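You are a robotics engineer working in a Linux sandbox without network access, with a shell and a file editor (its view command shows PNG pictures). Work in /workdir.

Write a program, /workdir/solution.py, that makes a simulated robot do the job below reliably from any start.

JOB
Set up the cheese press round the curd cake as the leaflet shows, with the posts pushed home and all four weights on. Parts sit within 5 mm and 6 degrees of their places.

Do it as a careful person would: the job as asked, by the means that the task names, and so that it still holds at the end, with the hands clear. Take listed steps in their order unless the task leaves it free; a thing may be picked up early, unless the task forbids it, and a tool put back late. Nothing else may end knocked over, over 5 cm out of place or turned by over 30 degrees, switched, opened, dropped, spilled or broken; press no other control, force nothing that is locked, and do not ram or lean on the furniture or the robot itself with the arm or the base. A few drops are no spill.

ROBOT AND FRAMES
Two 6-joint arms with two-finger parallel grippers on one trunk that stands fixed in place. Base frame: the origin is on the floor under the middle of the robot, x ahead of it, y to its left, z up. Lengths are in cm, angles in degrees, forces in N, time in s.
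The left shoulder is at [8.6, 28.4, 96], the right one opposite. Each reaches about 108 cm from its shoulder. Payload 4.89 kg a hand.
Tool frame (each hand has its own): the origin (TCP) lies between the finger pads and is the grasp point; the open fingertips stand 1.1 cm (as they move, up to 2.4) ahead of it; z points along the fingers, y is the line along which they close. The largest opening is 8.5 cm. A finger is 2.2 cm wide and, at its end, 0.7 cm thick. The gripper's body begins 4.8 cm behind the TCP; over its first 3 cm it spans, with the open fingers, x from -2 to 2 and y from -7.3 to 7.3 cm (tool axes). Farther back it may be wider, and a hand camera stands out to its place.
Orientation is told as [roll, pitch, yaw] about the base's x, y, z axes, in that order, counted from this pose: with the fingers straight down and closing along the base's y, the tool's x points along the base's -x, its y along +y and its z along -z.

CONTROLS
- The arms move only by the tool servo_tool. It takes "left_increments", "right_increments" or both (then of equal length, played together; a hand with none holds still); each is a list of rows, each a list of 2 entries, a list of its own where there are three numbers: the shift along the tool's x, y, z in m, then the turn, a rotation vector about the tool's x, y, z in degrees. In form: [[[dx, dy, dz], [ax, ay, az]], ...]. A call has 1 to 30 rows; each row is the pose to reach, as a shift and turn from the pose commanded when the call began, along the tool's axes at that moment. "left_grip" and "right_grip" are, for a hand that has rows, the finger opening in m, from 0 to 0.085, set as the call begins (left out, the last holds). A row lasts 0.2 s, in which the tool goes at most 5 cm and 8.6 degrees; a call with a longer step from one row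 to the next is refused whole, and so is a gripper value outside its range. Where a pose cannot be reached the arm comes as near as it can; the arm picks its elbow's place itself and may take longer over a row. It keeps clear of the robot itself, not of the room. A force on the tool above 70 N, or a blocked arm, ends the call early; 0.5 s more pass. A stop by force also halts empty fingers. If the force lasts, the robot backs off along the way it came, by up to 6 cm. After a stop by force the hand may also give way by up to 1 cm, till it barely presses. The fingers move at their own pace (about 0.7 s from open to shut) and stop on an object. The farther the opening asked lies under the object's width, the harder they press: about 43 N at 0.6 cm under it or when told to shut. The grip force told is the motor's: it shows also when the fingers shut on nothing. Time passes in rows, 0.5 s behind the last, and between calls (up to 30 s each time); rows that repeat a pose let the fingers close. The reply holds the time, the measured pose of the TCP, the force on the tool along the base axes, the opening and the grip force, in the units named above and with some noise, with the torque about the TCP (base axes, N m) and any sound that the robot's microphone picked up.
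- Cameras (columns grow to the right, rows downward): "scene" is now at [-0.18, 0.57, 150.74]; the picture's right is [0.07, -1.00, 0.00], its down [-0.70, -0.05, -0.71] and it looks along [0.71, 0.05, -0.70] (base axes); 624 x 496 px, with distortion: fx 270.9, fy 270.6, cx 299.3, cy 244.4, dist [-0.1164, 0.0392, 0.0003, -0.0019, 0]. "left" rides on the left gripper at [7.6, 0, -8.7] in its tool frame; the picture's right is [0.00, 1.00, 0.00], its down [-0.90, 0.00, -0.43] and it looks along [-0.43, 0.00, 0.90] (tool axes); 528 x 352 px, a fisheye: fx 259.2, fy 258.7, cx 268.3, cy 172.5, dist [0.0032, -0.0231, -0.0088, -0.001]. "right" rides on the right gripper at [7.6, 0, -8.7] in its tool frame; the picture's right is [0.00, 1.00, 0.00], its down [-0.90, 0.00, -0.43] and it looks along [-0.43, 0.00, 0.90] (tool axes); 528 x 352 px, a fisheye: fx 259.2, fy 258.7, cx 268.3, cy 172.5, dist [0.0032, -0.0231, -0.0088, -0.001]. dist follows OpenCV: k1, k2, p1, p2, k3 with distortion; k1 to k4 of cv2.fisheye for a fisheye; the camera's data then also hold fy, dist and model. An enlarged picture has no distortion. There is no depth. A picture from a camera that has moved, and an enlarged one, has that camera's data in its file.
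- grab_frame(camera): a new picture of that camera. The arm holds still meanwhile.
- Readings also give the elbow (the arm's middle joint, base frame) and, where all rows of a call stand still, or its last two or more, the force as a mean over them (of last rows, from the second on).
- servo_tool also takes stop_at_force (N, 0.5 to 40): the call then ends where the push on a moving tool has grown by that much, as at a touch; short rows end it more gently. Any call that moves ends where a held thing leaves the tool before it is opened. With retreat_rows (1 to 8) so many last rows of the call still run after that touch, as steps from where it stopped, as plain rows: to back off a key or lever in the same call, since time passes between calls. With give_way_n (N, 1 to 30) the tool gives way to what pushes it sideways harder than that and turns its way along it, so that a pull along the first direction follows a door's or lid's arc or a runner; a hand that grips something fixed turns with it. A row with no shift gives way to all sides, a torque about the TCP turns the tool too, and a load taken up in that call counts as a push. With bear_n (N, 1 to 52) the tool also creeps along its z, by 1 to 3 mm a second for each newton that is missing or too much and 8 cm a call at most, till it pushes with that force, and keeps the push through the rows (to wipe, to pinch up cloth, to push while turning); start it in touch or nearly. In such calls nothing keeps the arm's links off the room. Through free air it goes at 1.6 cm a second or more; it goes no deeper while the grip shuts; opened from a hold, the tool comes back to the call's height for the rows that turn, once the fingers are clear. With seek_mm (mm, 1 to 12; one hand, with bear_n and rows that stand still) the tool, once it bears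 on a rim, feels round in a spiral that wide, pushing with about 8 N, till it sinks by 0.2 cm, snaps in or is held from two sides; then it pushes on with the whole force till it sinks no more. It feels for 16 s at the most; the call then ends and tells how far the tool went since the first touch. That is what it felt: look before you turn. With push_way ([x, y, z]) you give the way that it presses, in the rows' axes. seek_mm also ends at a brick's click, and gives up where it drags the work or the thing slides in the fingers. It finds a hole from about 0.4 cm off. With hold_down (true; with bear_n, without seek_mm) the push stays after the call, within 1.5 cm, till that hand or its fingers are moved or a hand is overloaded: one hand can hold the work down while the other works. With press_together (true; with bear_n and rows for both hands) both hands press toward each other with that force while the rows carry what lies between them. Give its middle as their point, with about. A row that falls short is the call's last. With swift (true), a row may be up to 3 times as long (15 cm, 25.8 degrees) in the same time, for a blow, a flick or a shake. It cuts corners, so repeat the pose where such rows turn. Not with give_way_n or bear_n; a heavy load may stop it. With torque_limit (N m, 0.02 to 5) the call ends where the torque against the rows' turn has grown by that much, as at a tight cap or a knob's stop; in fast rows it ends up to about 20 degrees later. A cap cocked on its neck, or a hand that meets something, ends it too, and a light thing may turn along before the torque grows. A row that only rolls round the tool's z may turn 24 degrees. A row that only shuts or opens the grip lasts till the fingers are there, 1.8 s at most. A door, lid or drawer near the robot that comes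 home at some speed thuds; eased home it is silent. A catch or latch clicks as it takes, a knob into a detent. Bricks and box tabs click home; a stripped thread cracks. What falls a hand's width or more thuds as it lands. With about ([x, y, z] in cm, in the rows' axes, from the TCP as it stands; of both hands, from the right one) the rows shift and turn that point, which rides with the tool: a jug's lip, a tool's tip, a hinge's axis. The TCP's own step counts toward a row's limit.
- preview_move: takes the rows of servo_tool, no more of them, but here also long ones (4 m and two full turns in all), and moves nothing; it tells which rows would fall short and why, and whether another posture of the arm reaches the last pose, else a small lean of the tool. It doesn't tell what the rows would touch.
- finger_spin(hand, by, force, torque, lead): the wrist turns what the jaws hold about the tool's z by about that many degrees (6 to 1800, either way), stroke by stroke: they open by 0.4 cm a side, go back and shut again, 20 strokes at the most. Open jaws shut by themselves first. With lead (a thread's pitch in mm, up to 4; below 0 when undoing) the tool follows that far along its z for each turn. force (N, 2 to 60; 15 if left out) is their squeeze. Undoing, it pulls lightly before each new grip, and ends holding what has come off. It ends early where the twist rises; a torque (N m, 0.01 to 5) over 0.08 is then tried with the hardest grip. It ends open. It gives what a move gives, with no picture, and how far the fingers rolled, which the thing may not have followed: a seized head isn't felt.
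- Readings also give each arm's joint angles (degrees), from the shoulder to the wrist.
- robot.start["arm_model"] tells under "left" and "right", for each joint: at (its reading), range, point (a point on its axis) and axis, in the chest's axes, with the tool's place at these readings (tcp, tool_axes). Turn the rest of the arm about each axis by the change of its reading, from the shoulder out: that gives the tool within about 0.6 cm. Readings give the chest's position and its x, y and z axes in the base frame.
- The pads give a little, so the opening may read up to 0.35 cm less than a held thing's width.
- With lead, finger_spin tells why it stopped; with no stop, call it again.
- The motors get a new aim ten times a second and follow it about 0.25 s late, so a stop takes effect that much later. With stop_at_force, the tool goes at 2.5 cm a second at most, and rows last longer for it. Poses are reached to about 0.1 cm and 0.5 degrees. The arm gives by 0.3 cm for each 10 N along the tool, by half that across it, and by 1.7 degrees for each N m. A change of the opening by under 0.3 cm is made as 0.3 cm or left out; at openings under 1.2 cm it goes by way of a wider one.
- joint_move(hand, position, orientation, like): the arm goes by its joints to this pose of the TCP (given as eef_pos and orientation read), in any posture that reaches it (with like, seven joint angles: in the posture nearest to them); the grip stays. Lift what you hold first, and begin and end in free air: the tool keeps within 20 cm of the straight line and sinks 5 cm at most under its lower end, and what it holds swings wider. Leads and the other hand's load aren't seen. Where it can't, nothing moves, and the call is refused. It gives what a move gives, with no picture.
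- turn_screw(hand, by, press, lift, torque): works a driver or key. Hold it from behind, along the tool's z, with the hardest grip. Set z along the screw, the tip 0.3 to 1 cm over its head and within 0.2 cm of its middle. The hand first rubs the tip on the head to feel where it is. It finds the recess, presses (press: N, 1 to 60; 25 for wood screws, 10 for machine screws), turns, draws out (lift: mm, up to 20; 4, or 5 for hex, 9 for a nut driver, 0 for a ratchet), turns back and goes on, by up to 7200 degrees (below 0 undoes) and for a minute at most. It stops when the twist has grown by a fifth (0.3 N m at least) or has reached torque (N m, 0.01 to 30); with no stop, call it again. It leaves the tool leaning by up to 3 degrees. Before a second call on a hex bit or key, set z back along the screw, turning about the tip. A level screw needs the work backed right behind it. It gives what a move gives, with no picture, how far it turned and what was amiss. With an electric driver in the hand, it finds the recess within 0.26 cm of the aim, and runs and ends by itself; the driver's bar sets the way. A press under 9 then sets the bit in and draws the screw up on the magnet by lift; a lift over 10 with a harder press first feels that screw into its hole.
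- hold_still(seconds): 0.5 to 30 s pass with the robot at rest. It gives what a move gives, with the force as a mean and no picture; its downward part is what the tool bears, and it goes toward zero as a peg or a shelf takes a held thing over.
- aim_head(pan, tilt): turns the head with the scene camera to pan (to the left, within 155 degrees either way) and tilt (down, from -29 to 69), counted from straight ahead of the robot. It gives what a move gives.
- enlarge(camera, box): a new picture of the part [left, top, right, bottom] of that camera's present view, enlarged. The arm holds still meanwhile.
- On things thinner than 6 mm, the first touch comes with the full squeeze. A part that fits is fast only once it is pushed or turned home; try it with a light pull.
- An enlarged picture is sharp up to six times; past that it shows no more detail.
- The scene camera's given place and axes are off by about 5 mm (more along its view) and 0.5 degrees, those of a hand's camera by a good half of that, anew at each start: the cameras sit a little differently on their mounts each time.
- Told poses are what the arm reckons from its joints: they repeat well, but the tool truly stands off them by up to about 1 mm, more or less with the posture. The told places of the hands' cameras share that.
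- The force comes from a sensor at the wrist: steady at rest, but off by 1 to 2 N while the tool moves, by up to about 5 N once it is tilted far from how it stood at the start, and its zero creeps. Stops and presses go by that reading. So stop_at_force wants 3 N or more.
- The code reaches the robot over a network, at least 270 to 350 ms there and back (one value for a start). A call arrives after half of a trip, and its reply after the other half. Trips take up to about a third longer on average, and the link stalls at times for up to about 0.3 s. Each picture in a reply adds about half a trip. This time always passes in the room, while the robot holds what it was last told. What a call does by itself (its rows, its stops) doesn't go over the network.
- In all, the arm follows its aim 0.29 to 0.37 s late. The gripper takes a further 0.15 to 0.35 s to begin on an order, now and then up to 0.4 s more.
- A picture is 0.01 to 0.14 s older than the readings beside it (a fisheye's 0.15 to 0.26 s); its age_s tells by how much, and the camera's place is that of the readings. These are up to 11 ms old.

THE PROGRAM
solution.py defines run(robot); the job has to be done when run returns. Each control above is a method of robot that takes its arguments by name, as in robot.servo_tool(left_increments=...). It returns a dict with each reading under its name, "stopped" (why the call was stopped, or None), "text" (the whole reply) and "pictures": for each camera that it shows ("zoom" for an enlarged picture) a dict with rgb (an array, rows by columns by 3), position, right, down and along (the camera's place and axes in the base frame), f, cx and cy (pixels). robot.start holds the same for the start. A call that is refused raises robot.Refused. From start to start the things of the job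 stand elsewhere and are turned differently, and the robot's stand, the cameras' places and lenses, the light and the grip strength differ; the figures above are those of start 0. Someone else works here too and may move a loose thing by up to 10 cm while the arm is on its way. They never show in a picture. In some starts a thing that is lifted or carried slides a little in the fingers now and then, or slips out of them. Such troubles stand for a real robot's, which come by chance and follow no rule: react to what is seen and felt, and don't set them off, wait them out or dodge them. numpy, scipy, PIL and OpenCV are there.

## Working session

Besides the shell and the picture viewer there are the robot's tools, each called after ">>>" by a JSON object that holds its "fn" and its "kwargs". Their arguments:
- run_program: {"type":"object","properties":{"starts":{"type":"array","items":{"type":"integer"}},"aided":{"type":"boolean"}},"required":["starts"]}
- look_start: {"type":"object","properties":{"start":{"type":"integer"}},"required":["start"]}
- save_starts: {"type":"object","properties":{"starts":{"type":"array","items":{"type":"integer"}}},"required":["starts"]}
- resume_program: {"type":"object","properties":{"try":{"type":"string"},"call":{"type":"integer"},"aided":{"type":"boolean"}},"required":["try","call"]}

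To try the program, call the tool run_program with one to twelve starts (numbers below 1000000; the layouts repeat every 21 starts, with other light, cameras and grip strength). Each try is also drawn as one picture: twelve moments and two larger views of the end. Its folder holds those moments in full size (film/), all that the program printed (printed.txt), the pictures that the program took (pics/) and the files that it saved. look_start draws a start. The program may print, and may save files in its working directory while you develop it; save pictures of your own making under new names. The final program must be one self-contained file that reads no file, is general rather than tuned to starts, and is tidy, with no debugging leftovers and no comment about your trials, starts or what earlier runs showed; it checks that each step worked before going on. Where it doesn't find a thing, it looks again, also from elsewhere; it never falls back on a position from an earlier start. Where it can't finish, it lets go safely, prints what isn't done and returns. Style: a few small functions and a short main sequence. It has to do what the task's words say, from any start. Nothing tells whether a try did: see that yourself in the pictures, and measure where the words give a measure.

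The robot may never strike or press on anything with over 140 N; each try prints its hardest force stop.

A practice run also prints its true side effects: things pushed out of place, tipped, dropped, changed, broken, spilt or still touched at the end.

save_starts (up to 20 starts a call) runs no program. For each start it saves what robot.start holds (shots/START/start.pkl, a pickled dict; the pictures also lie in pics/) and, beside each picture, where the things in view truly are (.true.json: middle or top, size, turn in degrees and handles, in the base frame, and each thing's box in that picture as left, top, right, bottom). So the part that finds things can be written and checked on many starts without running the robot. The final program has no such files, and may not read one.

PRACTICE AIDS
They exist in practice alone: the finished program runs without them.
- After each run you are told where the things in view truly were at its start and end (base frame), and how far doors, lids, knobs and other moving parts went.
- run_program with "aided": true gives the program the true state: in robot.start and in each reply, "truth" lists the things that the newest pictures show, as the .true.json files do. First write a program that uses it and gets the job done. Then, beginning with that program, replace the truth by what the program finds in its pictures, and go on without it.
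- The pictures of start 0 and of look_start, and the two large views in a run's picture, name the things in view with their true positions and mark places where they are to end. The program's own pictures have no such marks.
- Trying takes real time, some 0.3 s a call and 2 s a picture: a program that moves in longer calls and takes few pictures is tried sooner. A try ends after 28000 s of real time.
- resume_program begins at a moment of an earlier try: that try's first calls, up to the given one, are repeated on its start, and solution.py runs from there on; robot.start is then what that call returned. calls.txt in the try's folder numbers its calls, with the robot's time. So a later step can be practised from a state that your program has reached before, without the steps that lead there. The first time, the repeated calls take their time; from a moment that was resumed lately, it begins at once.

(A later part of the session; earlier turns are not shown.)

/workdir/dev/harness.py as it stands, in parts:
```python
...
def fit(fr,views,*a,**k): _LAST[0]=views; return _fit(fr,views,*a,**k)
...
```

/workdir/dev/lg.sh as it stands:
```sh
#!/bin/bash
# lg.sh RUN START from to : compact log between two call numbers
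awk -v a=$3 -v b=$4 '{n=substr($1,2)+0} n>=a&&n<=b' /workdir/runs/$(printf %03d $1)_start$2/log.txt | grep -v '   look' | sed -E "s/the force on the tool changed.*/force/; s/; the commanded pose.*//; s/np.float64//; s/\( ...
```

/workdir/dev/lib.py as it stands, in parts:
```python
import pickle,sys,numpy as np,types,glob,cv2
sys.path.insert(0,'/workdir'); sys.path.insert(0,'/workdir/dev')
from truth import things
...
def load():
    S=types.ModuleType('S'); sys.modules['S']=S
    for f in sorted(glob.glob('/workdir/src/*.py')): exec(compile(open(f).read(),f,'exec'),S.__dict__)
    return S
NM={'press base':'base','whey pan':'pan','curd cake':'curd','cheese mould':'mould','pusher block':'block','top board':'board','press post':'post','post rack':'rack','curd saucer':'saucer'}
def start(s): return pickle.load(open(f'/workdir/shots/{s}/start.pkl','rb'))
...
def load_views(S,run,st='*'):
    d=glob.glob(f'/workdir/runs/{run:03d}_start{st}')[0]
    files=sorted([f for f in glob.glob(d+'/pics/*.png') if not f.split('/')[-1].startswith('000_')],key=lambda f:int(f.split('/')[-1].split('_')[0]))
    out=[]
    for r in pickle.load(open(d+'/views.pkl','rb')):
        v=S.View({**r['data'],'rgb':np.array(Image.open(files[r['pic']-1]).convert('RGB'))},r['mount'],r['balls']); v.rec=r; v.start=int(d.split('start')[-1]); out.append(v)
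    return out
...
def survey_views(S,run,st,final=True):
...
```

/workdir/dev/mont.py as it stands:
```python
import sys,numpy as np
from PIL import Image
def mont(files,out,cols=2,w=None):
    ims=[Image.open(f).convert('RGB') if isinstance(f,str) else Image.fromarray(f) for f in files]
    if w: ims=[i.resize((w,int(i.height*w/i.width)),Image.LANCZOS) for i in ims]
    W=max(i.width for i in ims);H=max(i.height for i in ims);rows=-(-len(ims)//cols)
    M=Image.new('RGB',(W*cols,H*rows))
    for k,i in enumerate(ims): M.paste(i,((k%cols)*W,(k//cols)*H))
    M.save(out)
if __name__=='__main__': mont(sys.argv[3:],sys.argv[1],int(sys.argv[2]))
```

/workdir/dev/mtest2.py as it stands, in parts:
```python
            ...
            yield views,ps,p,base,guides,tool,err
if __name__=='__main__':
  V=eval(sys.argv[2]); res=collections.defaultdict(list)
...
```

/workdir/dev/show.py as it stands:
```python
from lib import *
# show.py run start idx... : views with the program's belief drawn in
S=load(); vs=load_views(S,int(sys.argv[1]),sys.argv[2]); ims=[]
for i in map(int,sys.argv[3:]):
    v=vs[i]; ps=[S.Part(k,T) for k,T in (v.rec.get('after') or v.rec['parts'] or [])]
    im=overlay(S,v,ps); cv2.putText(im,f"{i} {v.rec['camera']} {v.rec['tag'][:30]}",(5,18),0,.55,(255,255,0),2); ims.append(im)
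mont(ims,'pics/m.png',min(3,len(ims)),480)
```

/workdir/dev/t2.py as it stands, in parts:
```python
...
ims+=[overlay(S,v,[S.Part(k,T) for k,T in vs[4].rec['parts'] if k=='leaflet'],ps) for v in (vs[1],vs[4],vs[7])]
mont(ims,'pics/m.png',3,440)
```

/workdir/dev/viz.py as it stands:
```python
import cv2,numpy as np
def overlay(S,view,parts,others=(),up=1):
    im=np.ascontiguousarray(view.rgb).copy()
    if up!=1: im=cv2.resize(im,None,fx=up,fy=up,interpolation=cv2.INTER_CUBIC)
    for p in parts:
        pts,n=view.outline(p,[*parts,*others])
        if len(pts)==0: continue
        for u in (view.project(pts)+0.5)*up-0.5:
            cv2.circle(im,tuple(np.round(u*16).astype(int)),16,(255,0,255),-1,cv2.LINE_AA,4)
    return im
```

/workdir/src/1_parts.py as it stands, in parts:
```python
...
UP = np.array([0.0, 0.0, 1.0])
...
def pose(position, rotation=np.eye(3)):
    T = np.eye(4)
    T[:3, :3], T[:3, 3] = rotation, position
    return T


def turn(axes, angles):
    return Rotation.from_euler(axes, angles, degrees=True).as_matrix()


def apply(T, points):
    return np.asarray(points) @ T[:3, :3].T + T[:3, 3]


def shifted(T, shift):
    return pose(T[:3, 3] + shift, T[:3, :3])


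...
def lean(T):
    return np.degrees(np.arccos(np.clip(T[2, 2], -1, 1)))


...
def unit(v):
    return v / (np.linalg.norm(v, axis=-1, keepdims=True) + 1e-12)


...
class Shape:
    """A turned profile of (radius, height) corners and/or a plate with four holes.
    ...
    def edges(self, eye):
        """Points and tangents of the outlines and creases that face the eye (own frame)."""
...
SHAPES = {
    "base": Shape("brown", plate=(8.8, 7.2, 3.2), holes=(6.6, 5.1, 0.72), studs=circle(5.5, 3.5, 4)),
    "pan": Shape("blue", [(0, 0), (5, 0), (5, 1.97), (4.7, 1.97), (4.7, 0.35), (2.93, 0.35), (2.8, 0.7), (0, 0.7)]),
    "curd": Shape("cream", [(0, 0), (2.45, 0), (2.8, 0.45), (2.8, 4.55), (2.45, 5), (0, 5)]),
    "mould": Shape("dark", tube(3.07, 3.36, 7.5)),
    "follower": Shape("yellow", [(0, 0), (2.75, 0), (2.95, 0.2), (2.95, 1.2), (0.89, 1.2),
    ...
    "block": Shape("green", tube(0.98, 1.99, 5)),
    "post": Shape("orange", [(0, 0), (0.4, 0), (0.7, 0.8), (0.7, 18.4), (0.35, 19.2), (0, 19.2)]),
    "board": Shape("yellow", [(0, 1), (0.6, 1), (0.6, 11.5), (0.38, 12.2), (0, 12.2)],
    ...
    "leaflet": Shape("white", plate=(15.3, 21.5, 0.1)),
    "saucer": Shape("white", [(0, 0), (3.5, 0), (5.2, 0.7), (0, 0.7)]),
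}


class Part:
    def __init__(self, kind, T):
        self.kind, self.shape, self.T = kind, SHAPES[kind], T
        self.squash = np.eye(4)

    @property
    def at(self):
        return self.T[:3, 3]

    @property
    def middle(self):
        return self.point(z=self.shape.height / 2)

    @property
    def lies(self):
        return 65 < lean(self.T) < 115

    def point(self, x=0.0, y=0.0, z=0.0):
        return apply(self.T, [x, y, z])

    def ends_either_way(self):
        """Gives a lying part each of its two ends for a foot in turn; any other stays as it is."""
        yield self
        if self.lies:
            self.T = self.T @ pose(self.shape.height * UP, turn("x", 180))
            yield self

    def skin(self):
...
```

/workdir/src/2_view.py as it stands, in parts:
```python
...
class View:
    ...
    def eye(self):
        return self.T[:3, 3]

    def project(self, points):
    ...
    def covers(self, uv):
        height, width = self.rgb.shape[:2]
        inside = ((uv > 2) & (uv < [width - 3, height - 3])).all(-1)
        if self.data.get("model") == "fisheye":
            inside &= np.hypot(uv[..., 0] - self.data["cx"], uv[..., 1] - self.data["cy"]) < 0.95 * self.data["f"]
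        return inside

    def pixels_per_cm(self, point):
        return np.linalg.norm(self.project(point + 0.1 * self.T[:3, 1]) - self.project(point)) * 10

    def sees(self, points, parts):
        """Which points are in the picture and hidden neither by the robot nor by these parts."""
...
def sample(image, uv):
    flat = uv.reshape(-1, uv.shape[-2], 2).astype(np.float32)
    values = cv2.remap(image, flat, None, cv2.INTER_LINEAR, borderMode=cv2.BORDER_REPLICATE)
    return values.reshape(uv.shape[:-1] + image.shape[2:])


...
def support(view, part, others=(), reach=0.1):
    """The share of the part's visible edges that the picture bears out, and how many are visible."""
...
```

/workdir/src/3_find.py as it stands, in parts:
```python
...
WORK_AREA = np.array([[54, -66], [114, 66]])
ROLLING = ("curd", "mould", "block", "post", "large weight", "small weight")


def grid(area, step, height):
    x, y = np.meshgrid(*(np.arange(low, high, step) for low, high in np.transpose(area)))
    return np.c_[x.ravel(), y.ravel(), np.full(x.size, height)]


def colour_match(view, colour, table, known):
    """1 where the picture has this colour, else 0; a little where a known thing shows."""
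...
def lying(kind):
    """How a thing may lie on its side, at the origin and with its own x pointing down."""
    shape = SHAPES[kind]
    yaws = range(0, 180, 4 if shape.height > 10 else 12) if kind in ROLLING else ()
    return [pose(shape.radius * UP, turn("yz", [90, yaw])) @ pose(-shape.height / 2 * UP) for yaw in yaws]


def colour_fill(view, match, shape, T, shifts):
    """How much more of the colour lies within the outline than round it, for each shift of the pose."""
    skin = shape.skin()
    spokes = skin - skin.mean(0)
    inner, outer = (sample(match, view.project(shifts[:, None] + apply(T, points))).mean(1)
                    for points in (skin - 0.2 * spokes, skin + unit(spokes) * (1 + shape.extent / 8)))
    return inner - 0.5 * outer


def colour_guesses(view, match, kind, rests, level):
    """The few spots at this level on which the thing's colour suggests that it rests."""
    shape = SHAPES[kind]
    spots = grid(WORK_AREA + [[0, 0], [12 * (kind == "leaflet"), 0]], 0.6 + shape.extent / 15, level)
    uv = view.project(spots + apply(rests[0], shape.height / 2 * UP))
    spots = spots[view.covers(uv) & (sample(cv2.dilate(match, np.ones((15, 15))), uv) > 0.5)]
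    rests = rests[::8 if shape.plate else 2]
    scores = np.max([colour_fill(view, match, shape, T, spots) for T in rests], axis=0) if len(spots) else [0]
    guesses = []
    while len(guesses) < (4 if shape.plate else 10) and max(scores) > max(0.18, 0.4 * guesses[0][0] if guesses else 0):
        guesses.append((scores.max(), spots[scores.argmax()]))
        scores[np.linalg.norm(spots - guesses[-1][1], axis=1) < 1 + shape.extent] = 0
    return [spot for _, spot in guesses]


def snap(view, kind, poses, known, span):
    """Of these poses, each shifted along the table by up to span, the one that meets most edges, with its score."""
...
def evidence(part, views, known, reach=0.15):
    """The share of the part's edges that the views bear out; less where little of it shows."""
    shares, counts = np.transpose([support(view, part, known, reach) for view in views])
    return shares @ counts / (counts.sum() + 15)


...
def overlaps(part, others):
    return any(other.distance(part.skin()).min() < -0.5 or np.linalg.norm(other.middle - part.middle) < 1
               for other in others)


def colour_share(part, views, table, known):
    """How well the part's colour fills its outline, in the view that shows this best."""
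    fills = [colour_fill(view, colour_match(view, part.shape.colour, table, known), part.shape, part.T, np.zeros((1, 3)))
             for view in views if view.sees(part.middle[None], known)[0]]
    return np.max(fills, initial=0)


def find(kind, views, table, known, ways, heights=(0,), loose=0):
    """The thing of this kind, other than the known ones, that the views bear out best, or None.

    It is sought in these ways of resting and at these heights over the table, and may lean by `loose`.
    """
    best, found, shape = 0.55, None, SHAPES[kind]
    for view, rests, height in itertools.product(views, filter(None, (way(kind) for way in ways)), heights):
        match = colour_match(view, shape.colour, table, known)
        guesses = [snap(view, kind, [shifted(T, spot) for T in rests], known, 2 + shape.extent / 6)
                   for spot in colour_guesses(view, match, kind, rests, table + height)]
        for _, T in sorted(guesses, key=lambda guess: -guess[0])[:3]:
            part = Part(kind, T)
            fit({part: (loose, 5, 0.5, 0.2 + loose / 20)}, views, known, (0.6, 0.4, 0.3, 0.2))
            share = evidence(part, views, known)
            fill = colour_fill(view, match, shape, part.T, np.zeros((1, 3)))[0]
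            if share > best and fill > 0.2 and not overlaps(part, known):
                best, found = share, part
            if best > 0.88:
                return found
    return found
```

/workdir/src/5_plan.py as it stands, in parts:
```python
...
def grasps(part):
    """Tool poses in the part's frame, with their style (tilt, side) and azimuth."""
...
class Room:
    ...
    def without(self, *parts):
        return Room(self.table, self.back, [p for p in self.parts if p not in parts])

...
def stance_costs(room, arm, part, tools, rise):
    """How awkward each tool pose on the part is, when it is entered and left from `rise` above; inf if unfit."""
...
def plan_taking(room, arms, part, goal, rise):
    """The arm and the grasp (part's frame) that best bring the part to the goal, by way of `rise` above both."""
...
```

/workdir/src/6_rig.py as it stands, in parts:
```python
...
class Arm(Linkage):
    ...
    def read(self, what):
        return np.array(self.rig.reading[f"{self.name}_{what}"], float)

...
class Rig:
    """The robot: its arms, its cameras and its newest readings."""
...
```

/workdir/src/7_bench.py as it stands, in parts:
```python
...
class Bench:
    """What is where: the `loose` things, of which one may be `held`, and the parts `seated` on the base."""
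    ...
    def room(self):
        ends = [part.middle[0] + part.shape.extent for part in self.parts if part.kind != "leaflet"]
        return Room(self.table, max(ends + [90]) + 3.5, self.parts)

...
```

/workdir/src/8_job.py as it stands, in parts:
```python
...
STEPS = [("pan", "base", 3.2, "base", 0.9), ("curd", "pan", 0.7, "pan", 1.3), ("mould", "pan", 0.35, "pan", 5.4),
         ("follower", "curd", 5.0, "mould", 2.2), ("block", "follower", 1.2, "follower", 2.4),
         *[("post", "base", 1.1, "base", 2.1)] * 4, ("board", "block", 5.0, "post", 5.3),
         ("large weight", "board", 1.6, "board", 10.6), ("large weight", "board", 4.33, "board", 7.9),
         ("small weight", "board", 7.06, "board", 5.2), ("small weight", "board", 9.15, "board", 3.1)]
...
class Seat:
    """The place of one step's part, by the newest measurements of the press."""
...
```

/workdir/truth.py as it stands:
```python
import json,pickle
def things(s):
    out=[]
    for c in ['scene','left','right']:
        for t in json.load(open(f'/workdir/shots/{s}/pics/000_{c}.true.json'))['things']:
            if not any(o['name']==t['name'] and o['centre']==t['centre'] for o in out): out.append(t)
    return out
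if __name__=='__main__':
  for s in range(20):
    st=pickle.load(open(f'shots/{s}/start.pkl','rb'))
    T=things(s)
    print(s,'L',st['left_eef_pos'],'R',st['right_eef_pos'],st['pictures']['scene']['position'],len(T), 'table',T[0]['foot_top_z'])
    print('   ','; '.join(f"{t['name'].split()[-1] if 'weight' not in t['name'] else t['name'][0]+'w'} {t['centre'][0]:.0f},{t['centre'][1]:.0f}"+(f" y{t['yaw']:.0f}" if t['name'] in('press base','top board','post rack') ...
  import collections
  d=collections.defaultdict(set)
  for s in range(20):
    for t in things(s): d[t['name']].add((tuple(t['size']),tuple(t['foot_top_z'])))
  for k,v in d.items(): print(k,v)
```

```bash
cd /workdir && dev/lg.sh 37 7 288 321 200 | head -50; echo; dev/lg.sh 37 6 360 375 200 | head -30
```

```text
[288 674.4] . l 2 [83.78, -3.67, 93.71] [0.6, 82.1, -152.2] F [-2.8, 2.8, 2.5] gap 1.41 20.0 
[289 675.8] . l 2 [83.83, -3.67, 93.59] [0.6, 82.1, -152.2] F [-2.8, 2.6, 2.6] gap 1.41 20.7 
[292 675.8] press post [-0.03 -0.08 0.17] lean [-0.08 0.1 ] 0.79 [(0.88, 83), (0.91, 43), (0.79, 52)] post ev81 err[0.05 0.11 0.13] off [6.06 5.7 ]
[293 683.3] . l 21 [83.83, -3.63, 90.77] [0.7, 82.2, -152.1] F [-2.4, 2.9, 3.9] gap 1.41 20.3 {'saf': 4} ["stopped in row 21 : force
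[294 685.3] . l 3 [83.84, -3.7, 90.75] [0.6, 82.2, -152.2] F [-2.67, 2.76, 3.24] gap 2.35 0.0 {g: 0.024} 
[295 688.1] . l 9 [83.86, -3.7, 97.8] [0.6, 82.2, -152.1] F [-2.7, 2.7, 1.9] gap 2.35 0.1 
[298 688.1] press post [0.08 0.08 0.06] lean [-0.09 -0.01] 0.83 [(0.88, 75), (0.94, 53), (1.0, 15)] post ev84 err[0.05 0.13 0.11] off [6.16 5.83]
[299 692.1] . l 3 [83.86, -3.7, 97.78] [0.6, 82.2, -152.1] F [-2.73, 2.54, 2.05] gap 0.0 27.2 {g: 0.0} 
[300 693.5] . l 2 [84.05, -3.57, 96.02] [0.8, 82.2, -152.0] F [-2.9, 2.8, 3.0] gap 0.0 27.6 
[301 697.9] . l 21 [84.02, -3.53, 95.47] [2.6, 82.9, -150.0] F [-2.5, 2.8, 7.0] gap 0.0 23.9 {'saf': 24} ["stopped in row 18 : force
[302 700.3] . l 7 [84.11, -3.56, 99.32] [0.6, 82.4, -152.5] F [-2.4, 2.8, 2.4] gap 0.0 27.8 
[303 701.9] . l 3 [84.12, -3.55, 96.1] [0.7, 82.4, -152.4] F [-2.4, 2.7, 3.2] gap 0.0 27.8 
[304 703.3] . l 2 [84.03, -3.64, 96.08] [0.6, 82.4, -152.5] F [-2.3, 3.0, 3.1] gap 0.0 27.7 
[305 708.9] . l 29 [83.93, -3.61, 95.4] [11.0, 84.2, -141.8] F [-2.8, 3.0, 5.7] gap 0.0 27.1 {'saf': 36} ["stopped in row 24 : force
[306 711.3] . l 7 [83.95, -3.64, 99.31] [9.6, 84.1, -143.2] F [-2.7, 3.0, 2.3] gap 0.0 27.4 
[306 711.3] TROUBLE the post did not snap home
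[307 715.3] . l 15 [83.97, -3.62, 106.27] [9.5, 84.0, -143.3] F [-2.3, 3.0, 2.1] gap 0.0 27.6 {'saf': 15} 
[308 720.3] . l 20 [44.04, 47.95, 112.01] [-0.1, -0.1, -138.4] F [-0.1, -0.4, 0.1] gap 0.0 27.8 
[309 722.9] . l 3 [44.07, 47.96, 112.02] [-0.1, -0.1, -138.5] F [0.0, -0.33, 0.0] gap 8.47 0.1 {g: 0.085} 
[310 725.7] . l 9 [44.0, 48.03, 112.03] [-0.1, 0.0, -94.7] F [-0.1, -0.1, -0.3] gap 8.47 0.0 
[311 729.0] . l 11 [43.95, 48.06, 111.98] [0.3, -45.2, -57.8] F [-1.3, 0.8, 0.0] gap 8.47 0.1 
[312 730.5] . r 3 [43.97, -48.06, 111.95] [-0.1, -44.9, 48.2] F [5.04, -2.15, -0.05] gap 8.47 0.0 {g: 0.085} 
[317 730.5] STEP post [85.74 -2.76 74.9 ] right 39 
[318 737.8] . r 14 [44.02, -47.96, 112.02] [0.1, -0.1, 118.6] F [0.5, -0.8, 1.2] gap 8.47 0.1 
[319 740.2] . r 3 [44.02, -47.96, 112.02] [0.1, -0.1, 118.6] F [0.49, -1.14, 0.67] gap 3.12 0.0 {g: 0.0309} 
[320 745.0] . r 19 [85.06, -2.58, 99.16] [-0.2, 39.0, 165.0] F [1.9, -3.4, -0.2] gap 3.12 0.0 
[321 745.0] TROUBLE the post is not where it was seen
[321 745.0] close_look post [-0.05 -0.21 0. ] post ev38 err[ 0.07 -0.18 -0.1 ]

[362 840.3] press post [0.02 0.03 0.1 ] lean [ 0.04 -0.02] 0.93 [(1.0, 90), (0.97, 59), (0.99, 86)] post ev93 err[-0.01 -0.08 0.05] off [4.49 7.03]
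[363 845.1] . l 3 [90.06, 1.23, 98.25] [0.2, 75.6, 113.5] F [-1.06, -4.02, 1.29] gap 0.0 27.5 {g: 0.0} 
[364 846.5] . l 2 [90.28, 0.68, 96.48] [0.2, 75.6, 113.6] F [-1.0, -4.1, 2.2] gap 0.0 27.0 
[365 851.0] . l 21 [90.22, 0.72, 95.8] [-1.9, 76.1, 111.4] F [-0.3, -4.4, 4.9] gap 0.0 23.8 {'saf': 24} ['heard: snap', "stopped in row 19 : force
[366 853.5] . l 7 [90.28, 0.64, 99.71] [0.0, 75.4, 113.3] F [-1.1, -4.2, 1.9] gap 0.0 27.4 
[366 853.5] SEATED post [0. 0. 0.] 0.0
[367 858.5] . l 20 [44.05, 48.06, 112.12] [0.3, -0.2, -175.7] F [0.3, 0.1, 0.1] gap 0.0 27.5 
[368 861.1] . l 3 [44.06, 48.06, 112.12] [0.2, -0.3, -175.7] F [0.27, 0.16, 0.11] gap 8.52 0.0 {g: 0.085} 
[369 866.5] . l 22 [44.01, 47.95, 112.06] [0.1, -0.3, 47.3] F [-0.4, -0.4, -0.2] gap 8.52 0.0 
[370 871.9] . l 22 [44.03, 48.02, 111.95] [-0.2, -0.1, -89.8] F [-0.1, -0.8, 0.6] gap 8.52 0.0 
[371 875.1] . l 11 [43.96, 48.0, 112.02] [0.4, -45.2, -53.2] F [-0.6, -1.9, 1.8] gap 8.52 0.0 
[372 876.7] . r 3 [43.98, -47.98, 112.06] [0.4, -44.7, 43.1] F [1.13, -0.58, 1.14] gap 8.48 0.1 {g: 0.085} 
```

```bash
cd /workdir && python3 - <<'E'
import pickle
for run,st in ((37,7),(37,9),(37,6),(36,1)):
    R=pickle.load(open(f'runs/{run:03d}_start{st}/views.pkl','rb'))
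    last=None
    for i,r in enumerate(R):
        T=r['truth'] or []
        T=T.get('things',[]) if isinstance(T,dict) else T
        ps=[(t['centre'],t['tilt'],t['yaw']) for t in T if t['name']=='press post' and (t['tilt']>10)]
        if ps and ps!=last and r['n']<480: print(run,st,i,r['n'],r['camera'],r['tag'],ps); last=ps
E
```

```text
37 7 98 267 scene overview<take_stock [([69.2, 23.9, 74.7], 90, 147.0)]
37 7 105 284 left measure<line_up [([85.4, -2.9, 91.8], 180, 49.0)]
37 7 106 285 right measure<line_up [([85.4, -2.9, 91.9], 180, 49.0)]
37 7 108 290 left measure<line_up [([85.6, -2.9, 87.4], 180, 49.0)]
37 7 111 296 left measure<move_part [([85.7, -2.8, 84.6], 180, 50.0)]
37 7 114 313 scene overview<take_stock [([85.6, -2.8, 84.6], 180, 49.0)]
37 9 98 252 scene overview<take_stock [([64.2, 18.6, 74.7], 90, 141.0)]
37 9 105 271 left measure<line_up [([83.5, 7.6, 91.6], 179, 68.0)]
37 9 108 275 left measure<line_up [([83.4, 7.6, 87.6], 179, 68.0)]
37 9 111 281 left measure<move_part [([83.3, 7.5, 84.6], 180, 68.0)]
37 9 114 297 scene overview<take_stock [([83.4, 7.5, 84.6], 180, 68.0)]
37 6 121 334 scene overview<take_stock [([73.8, 22.6, 74.7], 90, -116.0)]
36 1 133 391 scene overview<take_stock [([72.2, 53.2, 74.7], 90, -150.0)]
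```

```bash
cd /workdir && cat > /tmp/ends.py <<'E'
import sys; sys.path.insert(0,'/workdir/dev')
from lib import *
S=load(); ims=[]
for run,st,idx in ((37,7,(98,103,104,105,108)),(37,6,(121,126,127,128,131))):
    vs=load_views(S,run,st)
    for end in (0.4,18.8):
      for i in idx:
        v=vs[i]; ps=[S.Part(k,T) for k,T in vs[max(i,idx[1])].rec['parts'] if k=='post']
        tools=[t[0][:3,3] for t in v.rec['tools'].values()]
        ly=[p for p in ps if p.lies]
        p=ly[0] if ly else min(ps,key=lambda p:min(np.linalg.norm(p.middle-t) for t in tools))
        q=p.point(z=end); c=v.project(q); up=60/v.pixels_per_cm(q)
        M=np.array([[up,0,110-c[0]*up],[0,up,110-c[1]*up]]); im=cv2.warpAffine(v.rgb,M,(220,220),flags=cv2.INTER_CUBIC)
        cv2.putText(im,f"{st} {i} z{end} {v.pixels_per_cm(q):.0f}",(3,15),0,.5,(255,255,0),1); ims.append(im)
mont(ims,'pics/m.png',5)
E
python3 /tmp/ends.py
```

```text
(no output)
```

View /workdir/pics/m.png

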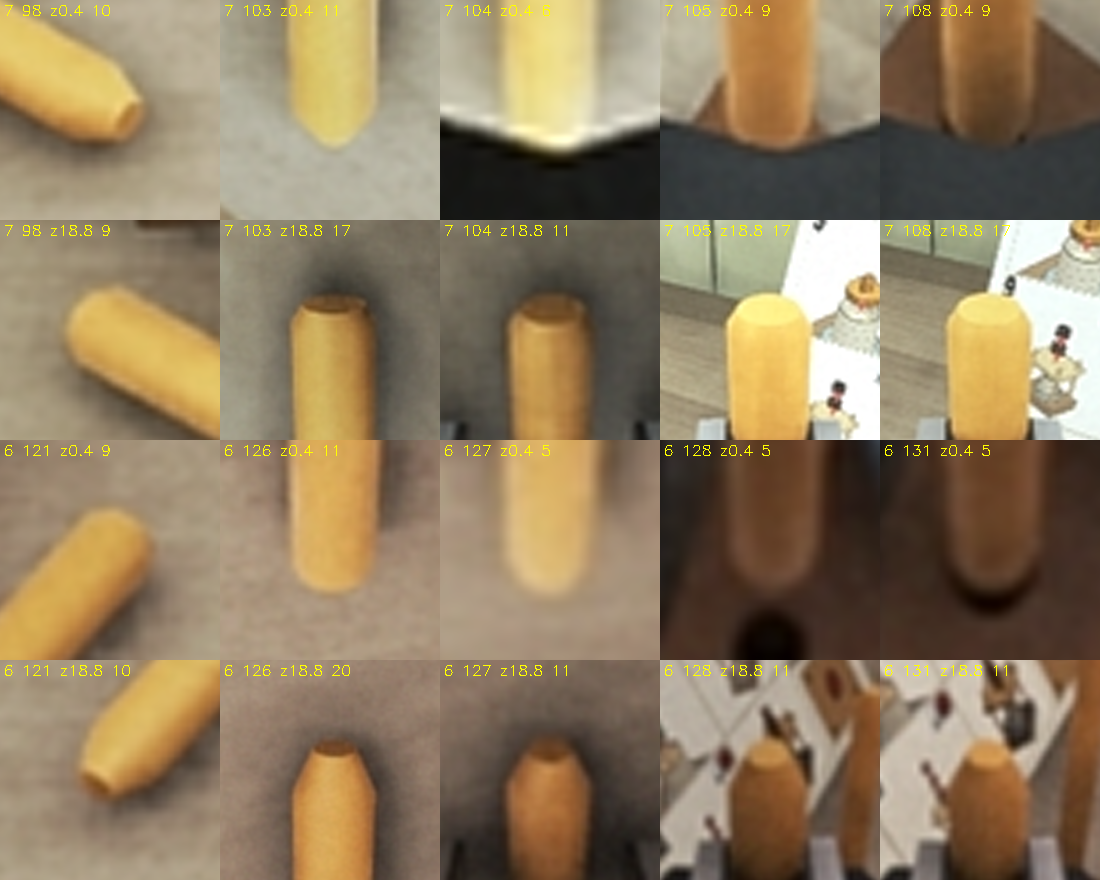

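```bash
cd /workdir
sed -i 's/"post": Shape("orange", \[(0, 0), (0.4, 0), (0.7, 0.8), /"post": Shape("orange", [(0, 0), (0.53, 0), (0.7, 0.3), /' src/1_parts.py && grep -n '"post": Shape' src/1_parts.py
cat > /tmp/ends2.py <<'E'
import sys; sys.path.insert(0,'/workdir/dev')
from lib import *
S=load()
def truthT(t):
    return t
for run,st,i0 in ((37,7,98),(37,9,98),(37,6,121),(36,1,133),(37,4,None)):
    vs=load_views(S,run,st)
    if i0 is None: i0=[i for i,v in enumerate(vs) if v.rec['n']>=323 and v.rec['tag'].startswith('overview')][0]
    views=vs[i0:i0+5]; ps=[S.Part(k,T) for k,T in vs[i0+5].rec['parts']]
    for p in [p for p in ps if p.lies and p.kind=='post']:
        out=[]
        for q in p.ends_either_way():
            S.fit({p:(0,3,0.3,0.05)},views,ps,(0.3,0.2,0.12,0.12))
            out.append((p.at.round(1).tolist(),[round(S.evidence(p,views,ps,r),3).item() for r in (0.15,0.1,0.05)],[round(S.support(v,p,ps,.05)[0],2).item() if S.support(v,p,ps,.05)[1] else 0 for v in views]))
        print(run,st,*out,sep='\n   ')
E
python3 /tmp/ends2.py
```

```text
152:    "post": Shape("orange", [(0, 0), (0.53, 0), (0.7, 0.3), (0.7, 18.4), (0.35, 19.2), (0, 19.2)]),
37
   7
   ([63.7, 15.8, 74.5], [0.898, 0.908, 0.908], [0.95, 0.94, 0, 0.93, 0.94])
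   ([74.3, 31.8, 74.6], [0.934, 0.936, 0.936], [1.0, 1.0, 0, 0.95, 0.94])
37
   9
   ([58.2, 11.2, 74.8], [0.926, 0.921, 0.923], [1.0, 0.91, 0, 0.98, 0.96])
   ([70.1, 26.1, 74.8], [0.956, 0.956, 0.953], [1.0, 0.99, 0, 0.99, 0.99])
37
   6
   ([82.4, 18.3, 74.8], [0.964, 0.964, 0.964], [1.0, 1.0, 0, 1.0, 1.0])
   ([65.3, 26.7, 74.8], [0.895, 0.9, 0.9], [0.91, 0.9, 0, 0.93, 1.0])
36
   1
   ([77.2, 45.1, 74.5], [0.879, 0.843, 0.843], [0.89, 0, 0, 0.94, 0.83])
   ([67.5, 61.6, 74.5], [0.864, 0.833, 0.833], [0.93, 0, 0, 0.87, 0.82])
37
   4
   ([84.2, 12.9, 74.8], [0.791, 0.797, 0.797], [0, 0.78, 0, 0.91, 0.98])
   ([90.1, -5.3, 74.8], [0.768, 0.774, 0.774], [0, 0.75, 0, 0.87, 0.95])
37
   4
   ([89.1, -7.4, 74.6], [0.793, 0.814, 0.814], [0, 0.95, 0.94, 0, 0.85])
   ([91.1, -26.4, 74.6], [0.768, 0.812, 0.812], [0, 0.91, 1.0, 0, 0.85])
```

```bash
cd /workdir && cat > /tmp/ends3.py <<'E'
import sys; sys.path.insert(0,'/workdir/dev')
from lib import *
S=load()
for run,st,idx in ((37,7,(103,104)),(37,9,(103,104)),(37,6,(126,127)),(36,1,(138,139))):
  vs=load_views(S,run,st)
  for i in idx:
    views=[vs[i]]; ps=[S.Part(k,T) for k,T in vs[i].rec['parts']]
    for p in [p for p in ps if p.lies and p.kind=='post']:
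        out=[]
        for q in p.ends_either_way():
            S.fit({p:(0,3,0.3,0.05)},views,ps,(0.3,0.2,0.12,0.12))
            out.append(([round(S.evidence(p,views,ps,r),3).item() for r in (0.15,0.1,0.05)],S.support(vs[i],p,ps,.05)[1]))
        print(run,st,i,vs[i].rec['tag'],*out)
E
python3 /tmp/ends3.py; python3 dev/show.py 37 7 119 110 111
```

```text
37 7 103 close_look<approach ([0.853, 0.802, 0.767], 101) ([0.871, 0.871, 0.871], 101)
37 7 104 close_look<take ([0.826, 0.835, 0.835], 94) ([0.867, 0.858, 0.858], 98)
37 9 103 close_look<approach ([0.759, 0.707, 0.707], 101) ([0.871, 0.871, 0.871], 101)
37 9 104 close_look<take ([0.763, 0.771, 0.737], 103) ([0.868, 0.868, 0.868], 99)
37 6 126 close_look<approach ([0.871, 0.871, 0.871], 101) ([0.767, 0.793, 0.793], 101)
37 6 127 close_look<take ([0.873, 0.873, 0.873], 103) ([0.868, 0.868, 0.868], 99)
36 1 138 close_look<approach ([0.871, 0.862, 0.862], 101) ([0.793, 0.776, 0.759], 101)
36 1 139 close_look<take ([0.873, 0.873, 0.873], 103) ([0.816, 0.825, 0.825], 99)
```

View /workdir/pics/m.png

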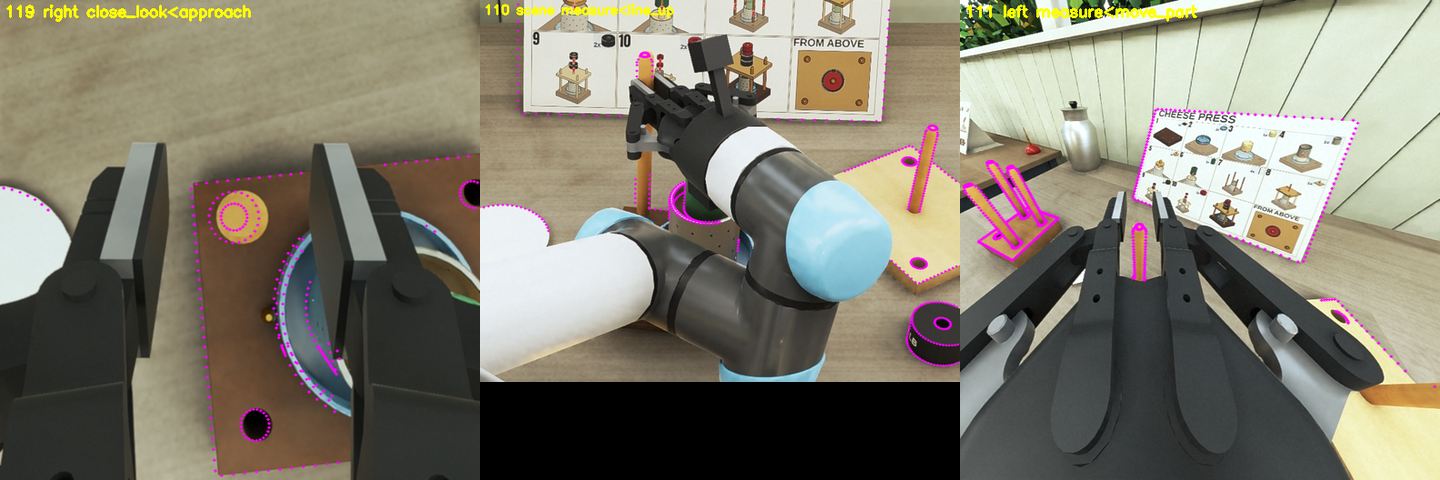

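```bash
cd /workdir && cat dev/plantest.py | head -30; cat > /tmp/p4.py <<'E'
import sys; sys.path.insert(0,'/workdir/dev')
from lib import *
S=load(); vs=load_views(S,37,4)
i=[i for i,v in enumerate(vs) if v.rec['n']>=365][0]
ps=[S.Part(k,T) for k,T in vs[i].rec['parts']]
class R: start=start(4)
rig=S.Rig(R); b=S.Bench(rig); b.table=[p for p in ps if p.kind=='base'][0].at[2]
base=[p for p in ps if p.kind=='base'][0]
b.seated=[p for p in ps if p is not base and np.linalg.norm(p.at-base.at)<14 and not p.lies]; b.loose=[p for p in ps if p not in b.seated]
print([(p.kind,p.at.round(1).tolist(),round(S.lean(p.T))) for p in b.loose if p.kind=='post'])
seat=S.Seat(b,*S.STEPS[5]); print(seat.T[:3,3])
for part in [p for p in b.loose if p.kind=='post']:
  for _ in part.ends_either_way():
    local,tilt,side,az=S.grasps(part); room=b.room.without(part)
    for arm in rig.arms:
        t=S.stance_costs(room,arm,part,part.T@local,7); s=S.stance_costs(room,arm,S.Part('post',seat.T),seat.T@local,7)
        print(part.at,arm.name,'take',t[az==0],'set',[int(np.isfinite(s[tilt==k]).sum()) for k in S.TILTS_IF_LYING], S.plan_taking(b.room,[arm],part,seat.T,7) is not None)
E
python3 /tmp/p4.py; python3 dev/show.py 37 4 97 98 99 114 115 116 2>&1 | tail -1
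```

```text
from lib import *
import time
S=load(); S.log=lambda *a:None
LEAF={0:(102,11),1:(106,1),2:(106.5,2),3:(102,1),4:(107,-3),5:(111,-8),6:(99.5,-22),7:(108,-10),8:(104,6),9:(105,-9),10:(107,-6),11:(107,-4),12:(102,2),13:(109,-6),14:(106,-11),15:(111,3),16:(109,-9),17:(108,4),18:(109,-2),19:(108,0)}
for s in map(int,sys.argv[1:]):
    st=start(s); parts=true_parts(S,things(s))
    R=S.turn('y',-58); parts.append(S.Part('leaflet',S.pose(np.array([*LEAF[s],74])+15.3*R[:,0],R)))
    rig=types.SimpleNamespace(arms=[S.Linkage(st['arm_model'][h],np.array(st['chest position'])) for h in('left','right')])
    b=S.Bench(rig); b.loose=parts; out=[]; t0=time.time()
    job=S.Job.__new__(S.Job); job.rig,job.bench=rig,b; _=0
    for step in S.STEPS:
        seat=S.Seat(b,*step)
        for k in range(3):
            try: p,arm,g,place=job.choose(seat)
            except S.Trouble: out.append(seat.kind.upper()+'!!!'); p=[p for p in b.loose if p.kind==seat.kind][0]; p.T=seat.T; break
            gap=b.room.without(p).clearance(arm,(p.T@g)[None],S.hand_balls(S.opening(p.kind)))[0]
            out.append(f"{p.kind[:2]}:{'LR'[rig.arms.index(arm)]}{180-S.lean(g):.0f}"+(f"/{gap:.1f}" if gap<1 else '')+('' if place is seat else f"RELAY{(place.T[:2,3]-p.at[:2]).round()}"))
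            p.T=place.T
            if place is seat: break
        b.loose.remove(p); b.seated.append(p)
    print(s,' '.join(out),round(time.time()-t0),flush=True)
[('post', [84.2, 12.9, 74.7], 90), ('post', [89.2, -7.3, 74.6], 90)]
[75.47  0.44 75.07]
[84.24 12.93 74.75] left take [inf inf inf inf inf inf] set [31, 30, 18, 11, 5, 0] False
[84.24 12.93 74.75] right take [inf inf inf inf inf inf] set [31, 29, 15, 10, 5, 0] False
[90.1  -5.35 74.75] left take [inf inf inf inf inf inf] set [31, 30, 18, 11, 5, 0] False
[90.1  -5.35 74.75] right take [inf inf inf inf inf inf] set [31, 29, 15, 10, 5, 0] False
[89.22 -7.3  74.63] left take [inf inf inf inf inf inf] set [31, 30, 18, 11, 5, 0] False
[89.22 -7.3  74.63] right take [ inf  inf  inf  inf  inf 3.54] set [31, 29, 15, 10, 5, 0] False
[ 91.06 -26.41  74.63] left take [inf inf inf inf inf inf] set [31, 30, 18, 11, 5, 0] False
[ 91.06 -26.41  74.63] right take [inf inf inf inf inf inf] set [31, 29, 15, 10, 5, 0] False
```

View /workdir/pics/m.png

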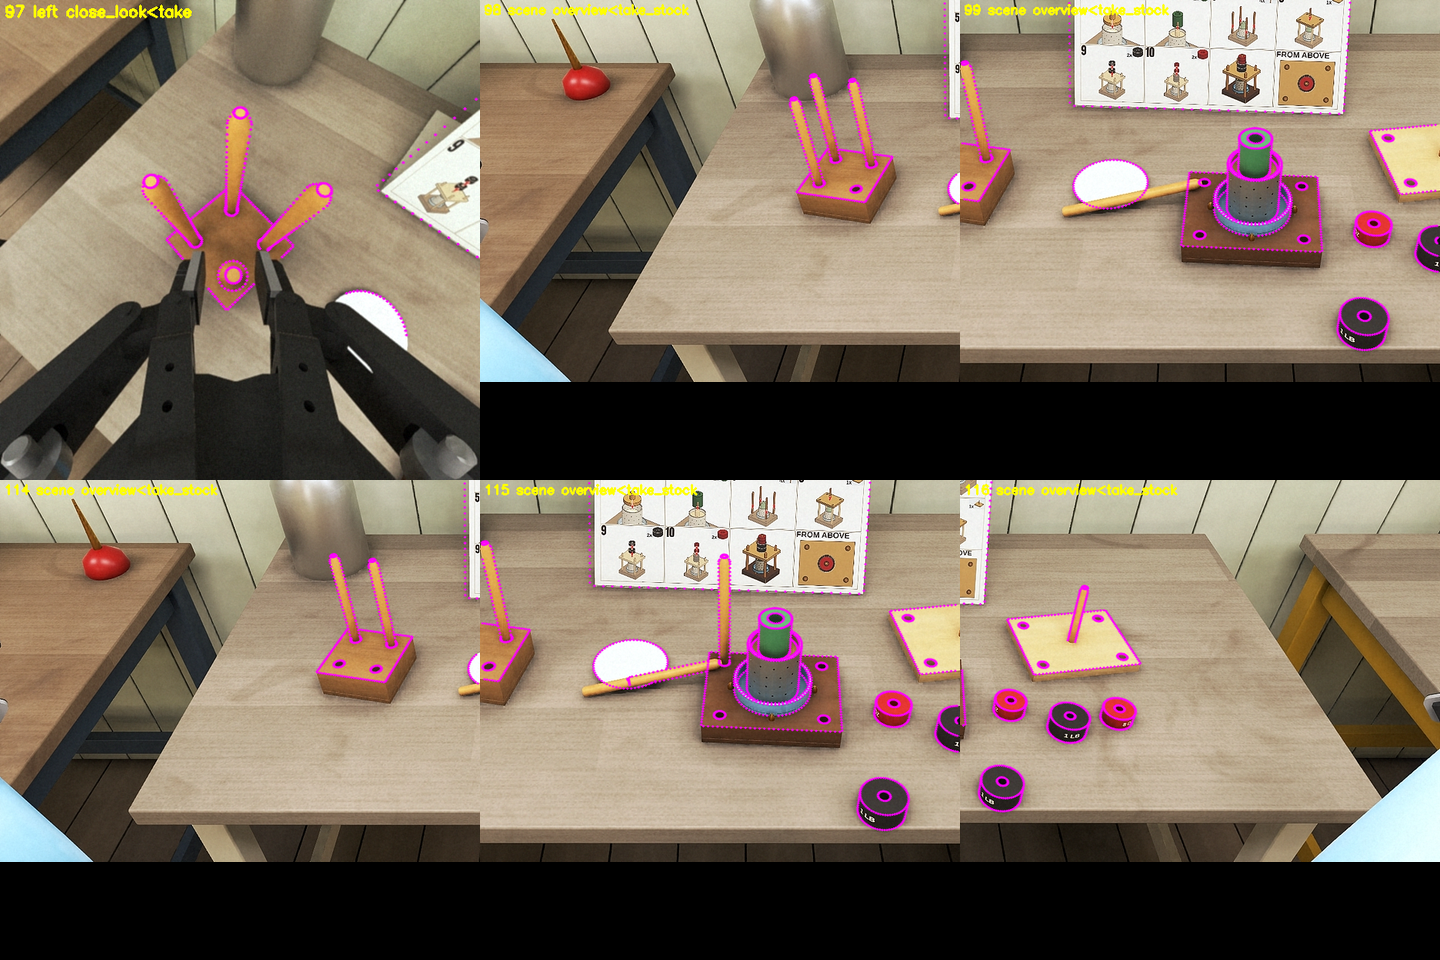

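```bash
cd /workdir && python3 - <<'E'
import re
def sub(f,a,b,n=1):
    s=open(f).read(); assert s.count(a)>=1,(f,a); open(f,'w').write(s.replace(a,b) if n==0 else s.replace(a,b,n))
f='src/1_parts.py'
sub(f,'''    T = np.eye(4)
    T[:3, :3], T[:3, 3] = rotation, position
    return T
''','''    """A 4 x 4 pose; several positions or rotations give a stack of them."""
    T = np.zeros(np.broadcast_shapes(np.shape(position)[:-1], rotation.shape[:-2]) + (4, 4))
    T[..., :3, :3], T[..., :3, 3], T[..., 3, 3] = rotation, position, 1
    return T
''')
sub(f,'''    return pose(T[:3, 3] + shift, T[:3, :3])''','''    return pose(T[..., :3, 3] + shift, T[..., :3, :3])''')
sub(f,'''    def point(self, x=0.0, y=0.0, z=0.0):''','''    @property
    def stands(self):
        return lean(self.T) < 9

    @property
    def end_for_end(self):
        return self.T @ pose(self.shape.height * UP, turn("x", 180))

    def point(self, x=0.0, y=0.0, z=0.0):''')
sub(f,'''        """Gives a lying part each of its two ends for a foot in turn; any other stays as it is."""
        yield self
        if self.lies:
            self.T = self.T @ pose(self.shape.height * UP, turn("x", 180))
            yield self
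''','''        """Gives a lying part whose ends are alike each of them for a foot in turn; any other stays as it is."""
        yield self
        if self.lies and self.kind in REVERSIBLE:
            self.T = self.end_for_end
            yield self
''')
sub(f,'''    "saucer": Shape("white", [(0, 0), (3.5, 0), (5.2, 0.7), (0, 0.7)]),
}
''','''    "saucer": Shape("white", [(0, 0), (3.5, 0), (5.2, 0.7), (0, 0.7)]),
}
REVERSIBLE = ("curd", "mould", "block", "large weight", "small weight")
''')
f='src/3_find.py'
sub(f,'''ROLLING = ("curd", "mould", "block", "post", "large weight", "small weight")
''','')
sub(f,'''"""How a thing may lie on its side, at the origin and with its own x pointing down."""''','''"""How a thing may lie on its side, at the origin."""''')
sub(f,'''if kind in ROLLING else ()''','''if kind in (*REVERSIBLE, "post") else ()''')
sub(f,'''def colour_fill(view, match, shape, T, shifts):
    """How much more of the colour lies within the outline than round it, for each shift of the pose."""
    skin = shape.skin()
    spokes = skin - skin.mean(0)
    inner, outer = (sample(match, view.project(shifts[:, None] + apply(T, points))).mean(1)
                    for points in (skin - 0.2 * spokes, skin + unit(spokes) * (1 + shape.extent / 8)))
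    return inner - 0.5 * outer
''','''def colour_at(view, match, points):
    uv = view.project(points)
    return sample(match, uv) * view.covers(uv)


def colour_fill(view, match, shape, poses):
    """How much more of the colour lies within the outline than round it, for each of the poses."""
    skin = shape.skin()
    spokes = skin - skin.mean(0)
    inner, outer = (colour_at(view, match, points @ poses[:, :3, :3].swapaxes(1, 2) + poses[:, None, :3, 3]).mean(1)
                    for points in (skin - 0.2 * spokes, skin + unit(spokes) * (1 + shape.extent / 8)))
    return inner - 0.5 * outer
''')
sub(f,'''    scores = np.max([colour_fill(view, match, shape, T, spots) for T in rests], axis=0) if len(spots) else [0]''',
'''    scores = np.max([colour_fill(view, match, shape, shifted(T, spots)) for T in rests], axis=0) if len(spots) else [0]''')
s=open(f).read()
s=s[:s.index('def colour_share(')]+'''def colour_share(part, views, table, known):
    """How well the part's colour fills its outline, in the view that shows this best."""
    fills = [colour_fill(view, colour_match(view, part.shape.colour, table, known), part.shape, part.T[None])
             for view in views if view.sees(part.middle[None], known)[0]]
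    return np.max(fills, initial=0)


def correct_ends(part, views, known):
    """Turns a fallen post end for end if its taper fits the views better that way. Returns whether it did."""
    if part.kind != "post" or part.stands:
        return False
    known = [other for other in known if other is not part]
    other_way = Part(part.kind, part.end_for_end)
    fit({other_way: (1, 3, 0.3, 0.05)}, views, known, (0.3, 0.2, 0.12, 0.12))
    better = evidence(other_way, views, known, 0.1) > evidence(part, views, known, 0.1)
    part.T = other_way.T if better else part.T
    return better


def find(kind, views, table, known, ways):
    """The thing of this kind, other than the known ones, that rests on the table in one of these ways, or None."""
    best, found, shape, slant = 0.55, None, SHAPES[kind], 5 * (kind in ("curd", "leaflet"))
    for view, rests in itertools.product(views, filter(None, (way(kind) for way in ways))):
        match = colour_match(view, shape.colour, table, known)
        guesses = [snap(view, kind, [shifted(T, spot) for T in rests], known, 2 + shape.extent / 6)
                   for spot in colour_guesses(view, match, kind, rests, table)]
        for _, T in sorted(guesses, key=lambda guess: -guess[0])[:3]:
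            part = Part(kind, T)
            fit({part: (slant, 5, 0.5, 0.2 + slant / 20)}, views, known, (0.6, 0.4, 0.3, 0.2))
            share = evidence(part, views, known)
            if share > best and colour_fill(view, match, shape, part.T[None])[0] > 0.2 and not overlaps(part, known):
                best, found = share, part
            if best > 0.88:
                return found
    return found


def colour_cloud(views, matches, table, known):
    """The points over the table on whose colour the views agree best."""
    points = np.array([grid(WORK_AREA, 1.1, table + height) for height in np.arange(0.7, 22, 1.1)])
    hits = np.array([colour_at(view, match, points) > 0.5 for view, match in zip(views, matches)])
    points, hits = points[hits.sum(0) > 1], hits[:, hits.sum(0) > 1]
    seen = np.array([view.sees(points, known) for view in views])
    shares = (hits & seen).sum(0) / (seen.sum(0) + 1)
    return points[shares > max(0.3, 0.75 * shares.max(initial=0))]


def find_fallen(kind, views, table, known):
    """The thing of this kind in any pose and on whatever it rests, or None.

    Random poses at the spots of its colour are improved by trial, and the best of them fitted to the edges.
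    """
    shape, rng = SHAPES[kind], np.random.default_rng(len(views))
    plain = [colour_match(view, shape.colour, table, ()) for view in views]
    alike = [part for part in known if max(colour_fill(view, match, part.shape, part.T[None])[0]
                                           for view, match in zip(views, plain)) > 0.2]
    matches = [colour_match(view, shape.colour, table, alike) for view in views]
    cloud = colour_cloud(views, matches, table, known)
    if not len(cloud):
        return None

    def scores(poses):
        poses = poses.reshape(-1, 4, 4) @ pose(-shape.skin().mean(0))
        sunk = np.maximum(table - 0.3 - (poses[:, 2, :3] @ shape.skin().T).min(1) - poses[:, 2, 3], 0)
        return sum(colour_fill(view, match, shape, poses) for view, match in zip(views, matches)) - sunk

    angles = np.c_[rng.uniform(0, 360, 5000), rng.uniform(-30, 125, 5000).clip(0), rng.uniform(0, 360, 5000)]
    poses = pose(rng.choice(cloud, 5000), turn("ZYZ", angles))
    poses = poses[np.argsort(-scores(poses))[:30]]
    for spread in (1.2, 1.0, 0.7, 0.5, 0.3, 0.2):
        steps = rng.normal(0, spread, (40, 6)) * (np.arange(40) > 0)[:, None]
        trials = poses[:, None] @ pose(steps[:, :3], turn("xyz", steps[:, 3:] * 50 / max(shape.extent, shape.height / 2)))
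        poses = trials[np.arange(30), scores(trials).reshape(30, 40).argmax(1)]
    best, found = 0.65, None
    for T in poses[np.argsort(-scores(poses))[::2]] @ pose(-shape.skin().mean(0)):
        part = Part(kind, T)
        fit({part: (10, 10, 1, 1)}, views, known, (1.0, 0.7, 0.5, 0.3, 0.2, 0.15))
        if evidence(part, views, known) > best and not overlaps(part, known):
            best, found = evidence(part, views, known), part
        if best > 0.92:
            break
    return found
'''
open(f,'w').write(s)
E
cat > dev/ftest.py <<'E'
from lib import *
import time
S=load()
# ftest.py run start first_call kinds... : general search on the 11 views from that call on (0: the survey)
def case(run,st,n0,kinds):
    vs=load_views(S,run,st)
    if n0==0: views,_=survey_views(S,run,st); i=11
    else:
        i=[k for k,v in enumerate(vs) if v.rec['n']>=n0 and v.rec['tag'].startswith('overview')][0]
        views=vs[i:i+5]+[v for v in vs[i+5:i+11] if v.rec['tag'].startswith('tour')]
    ps=[S.Part(k,T) for k,T in vs[i].rec['parts']]; table=[p for p in ps if p.kind=='base'][0].at[2]
    T=[t for v in views for t in (v.rec['truth'] or [])]
    for kind in kinds:
        ref=[p for p in ps if p.kind==kind][0] if n0==0 else None
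        known=[p for p in ps if p is not ref]; t=time.time()
        p=S.find_fallen(kind,views,table,known)
        if p is None: print(run,st,kind,'NONE',round(time.time()-t)); continue
        if ref: print(run,st,kind,'err',(p.middle-ref.middle).round(1),'lean',round(S.lean(p.T)),'ev',round(S.evidence(p,views,known),2),round(time.time()-t),flush=True)
        else:
            tt=min((x for x in T if NM.get(x['name'],x['name'])==kind),key=lambda x:np.linalg.norm(p.middle-x['centre']))
            print(run,st,len(views),kind,p.middle.round(1),'lean',round(S.lean(p.T)),'true',tt['centre'],tt['tilt'],'ev',round(S.evidence(p,views,known),2),round(time.time()-t),flush=True)
if __name__=='__main__': case(int(sys.argv[1]),int(sys.argv[2]),int(sys.argv[3]),[k.replace('_',' ') for k in sys.argv[4:]])
E
(python3 dev/ftest.py 36 5 60 pan; python3 dev/ftest.py 37 4 255 post;  python3 dev/ftest.py 36 1 195 mould; python3 dev/ftest.py 36 1 318 block; python3 dev/ftest.py 36 1 385 post) & python3 dev/ftest.py 34 13 0 pan curd mould follower block board large_weight small_weight; wait
```

```text
36 5 11 pan [81.1  4.6 76.9] lean 26 true [81.0, 4.6, 77.0] 26 ev 0.94 3
34 13 pan err [ 0. -0. -0.] lean 0 ev 0.94 6
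37 4 5 post [107.6 -15.7  80.8] lean 112 true [83.3, 9.5, 76.4] 79 ev 0.69 8
34 13 curd err [-0. -0.  0.] lean 11 ev 0.93 9
34 13 mould err [ 0.  0. -0.] lean 0 ev 0.95 9
36 1 mould NONE 6
34 13 follower err [-0.  0.  0.] lean 0 ev 0.93 3
34 13 block err [ 0. -0.  0.] lean 0 ev 0.97 3
36 1 5 block [76.1 -4.  75.7] lean 90 true [76.1, -4.0, 75.8] 90 ev 0.95 1
34 13 board err [-0.  0.  0.] lean 0 ev 0.98 6
34 13 large weight err [-0.  0.  0.] lean 0 ev 0.96 7
34 13 small weight err [-0.  0.  0.] lean 0 ev 0.97 2
36 1 5 post [ 74.  -16.5  77.4] lean 107 true [83.6, 38.9, 84.4] 0 ev 0.7 8
```

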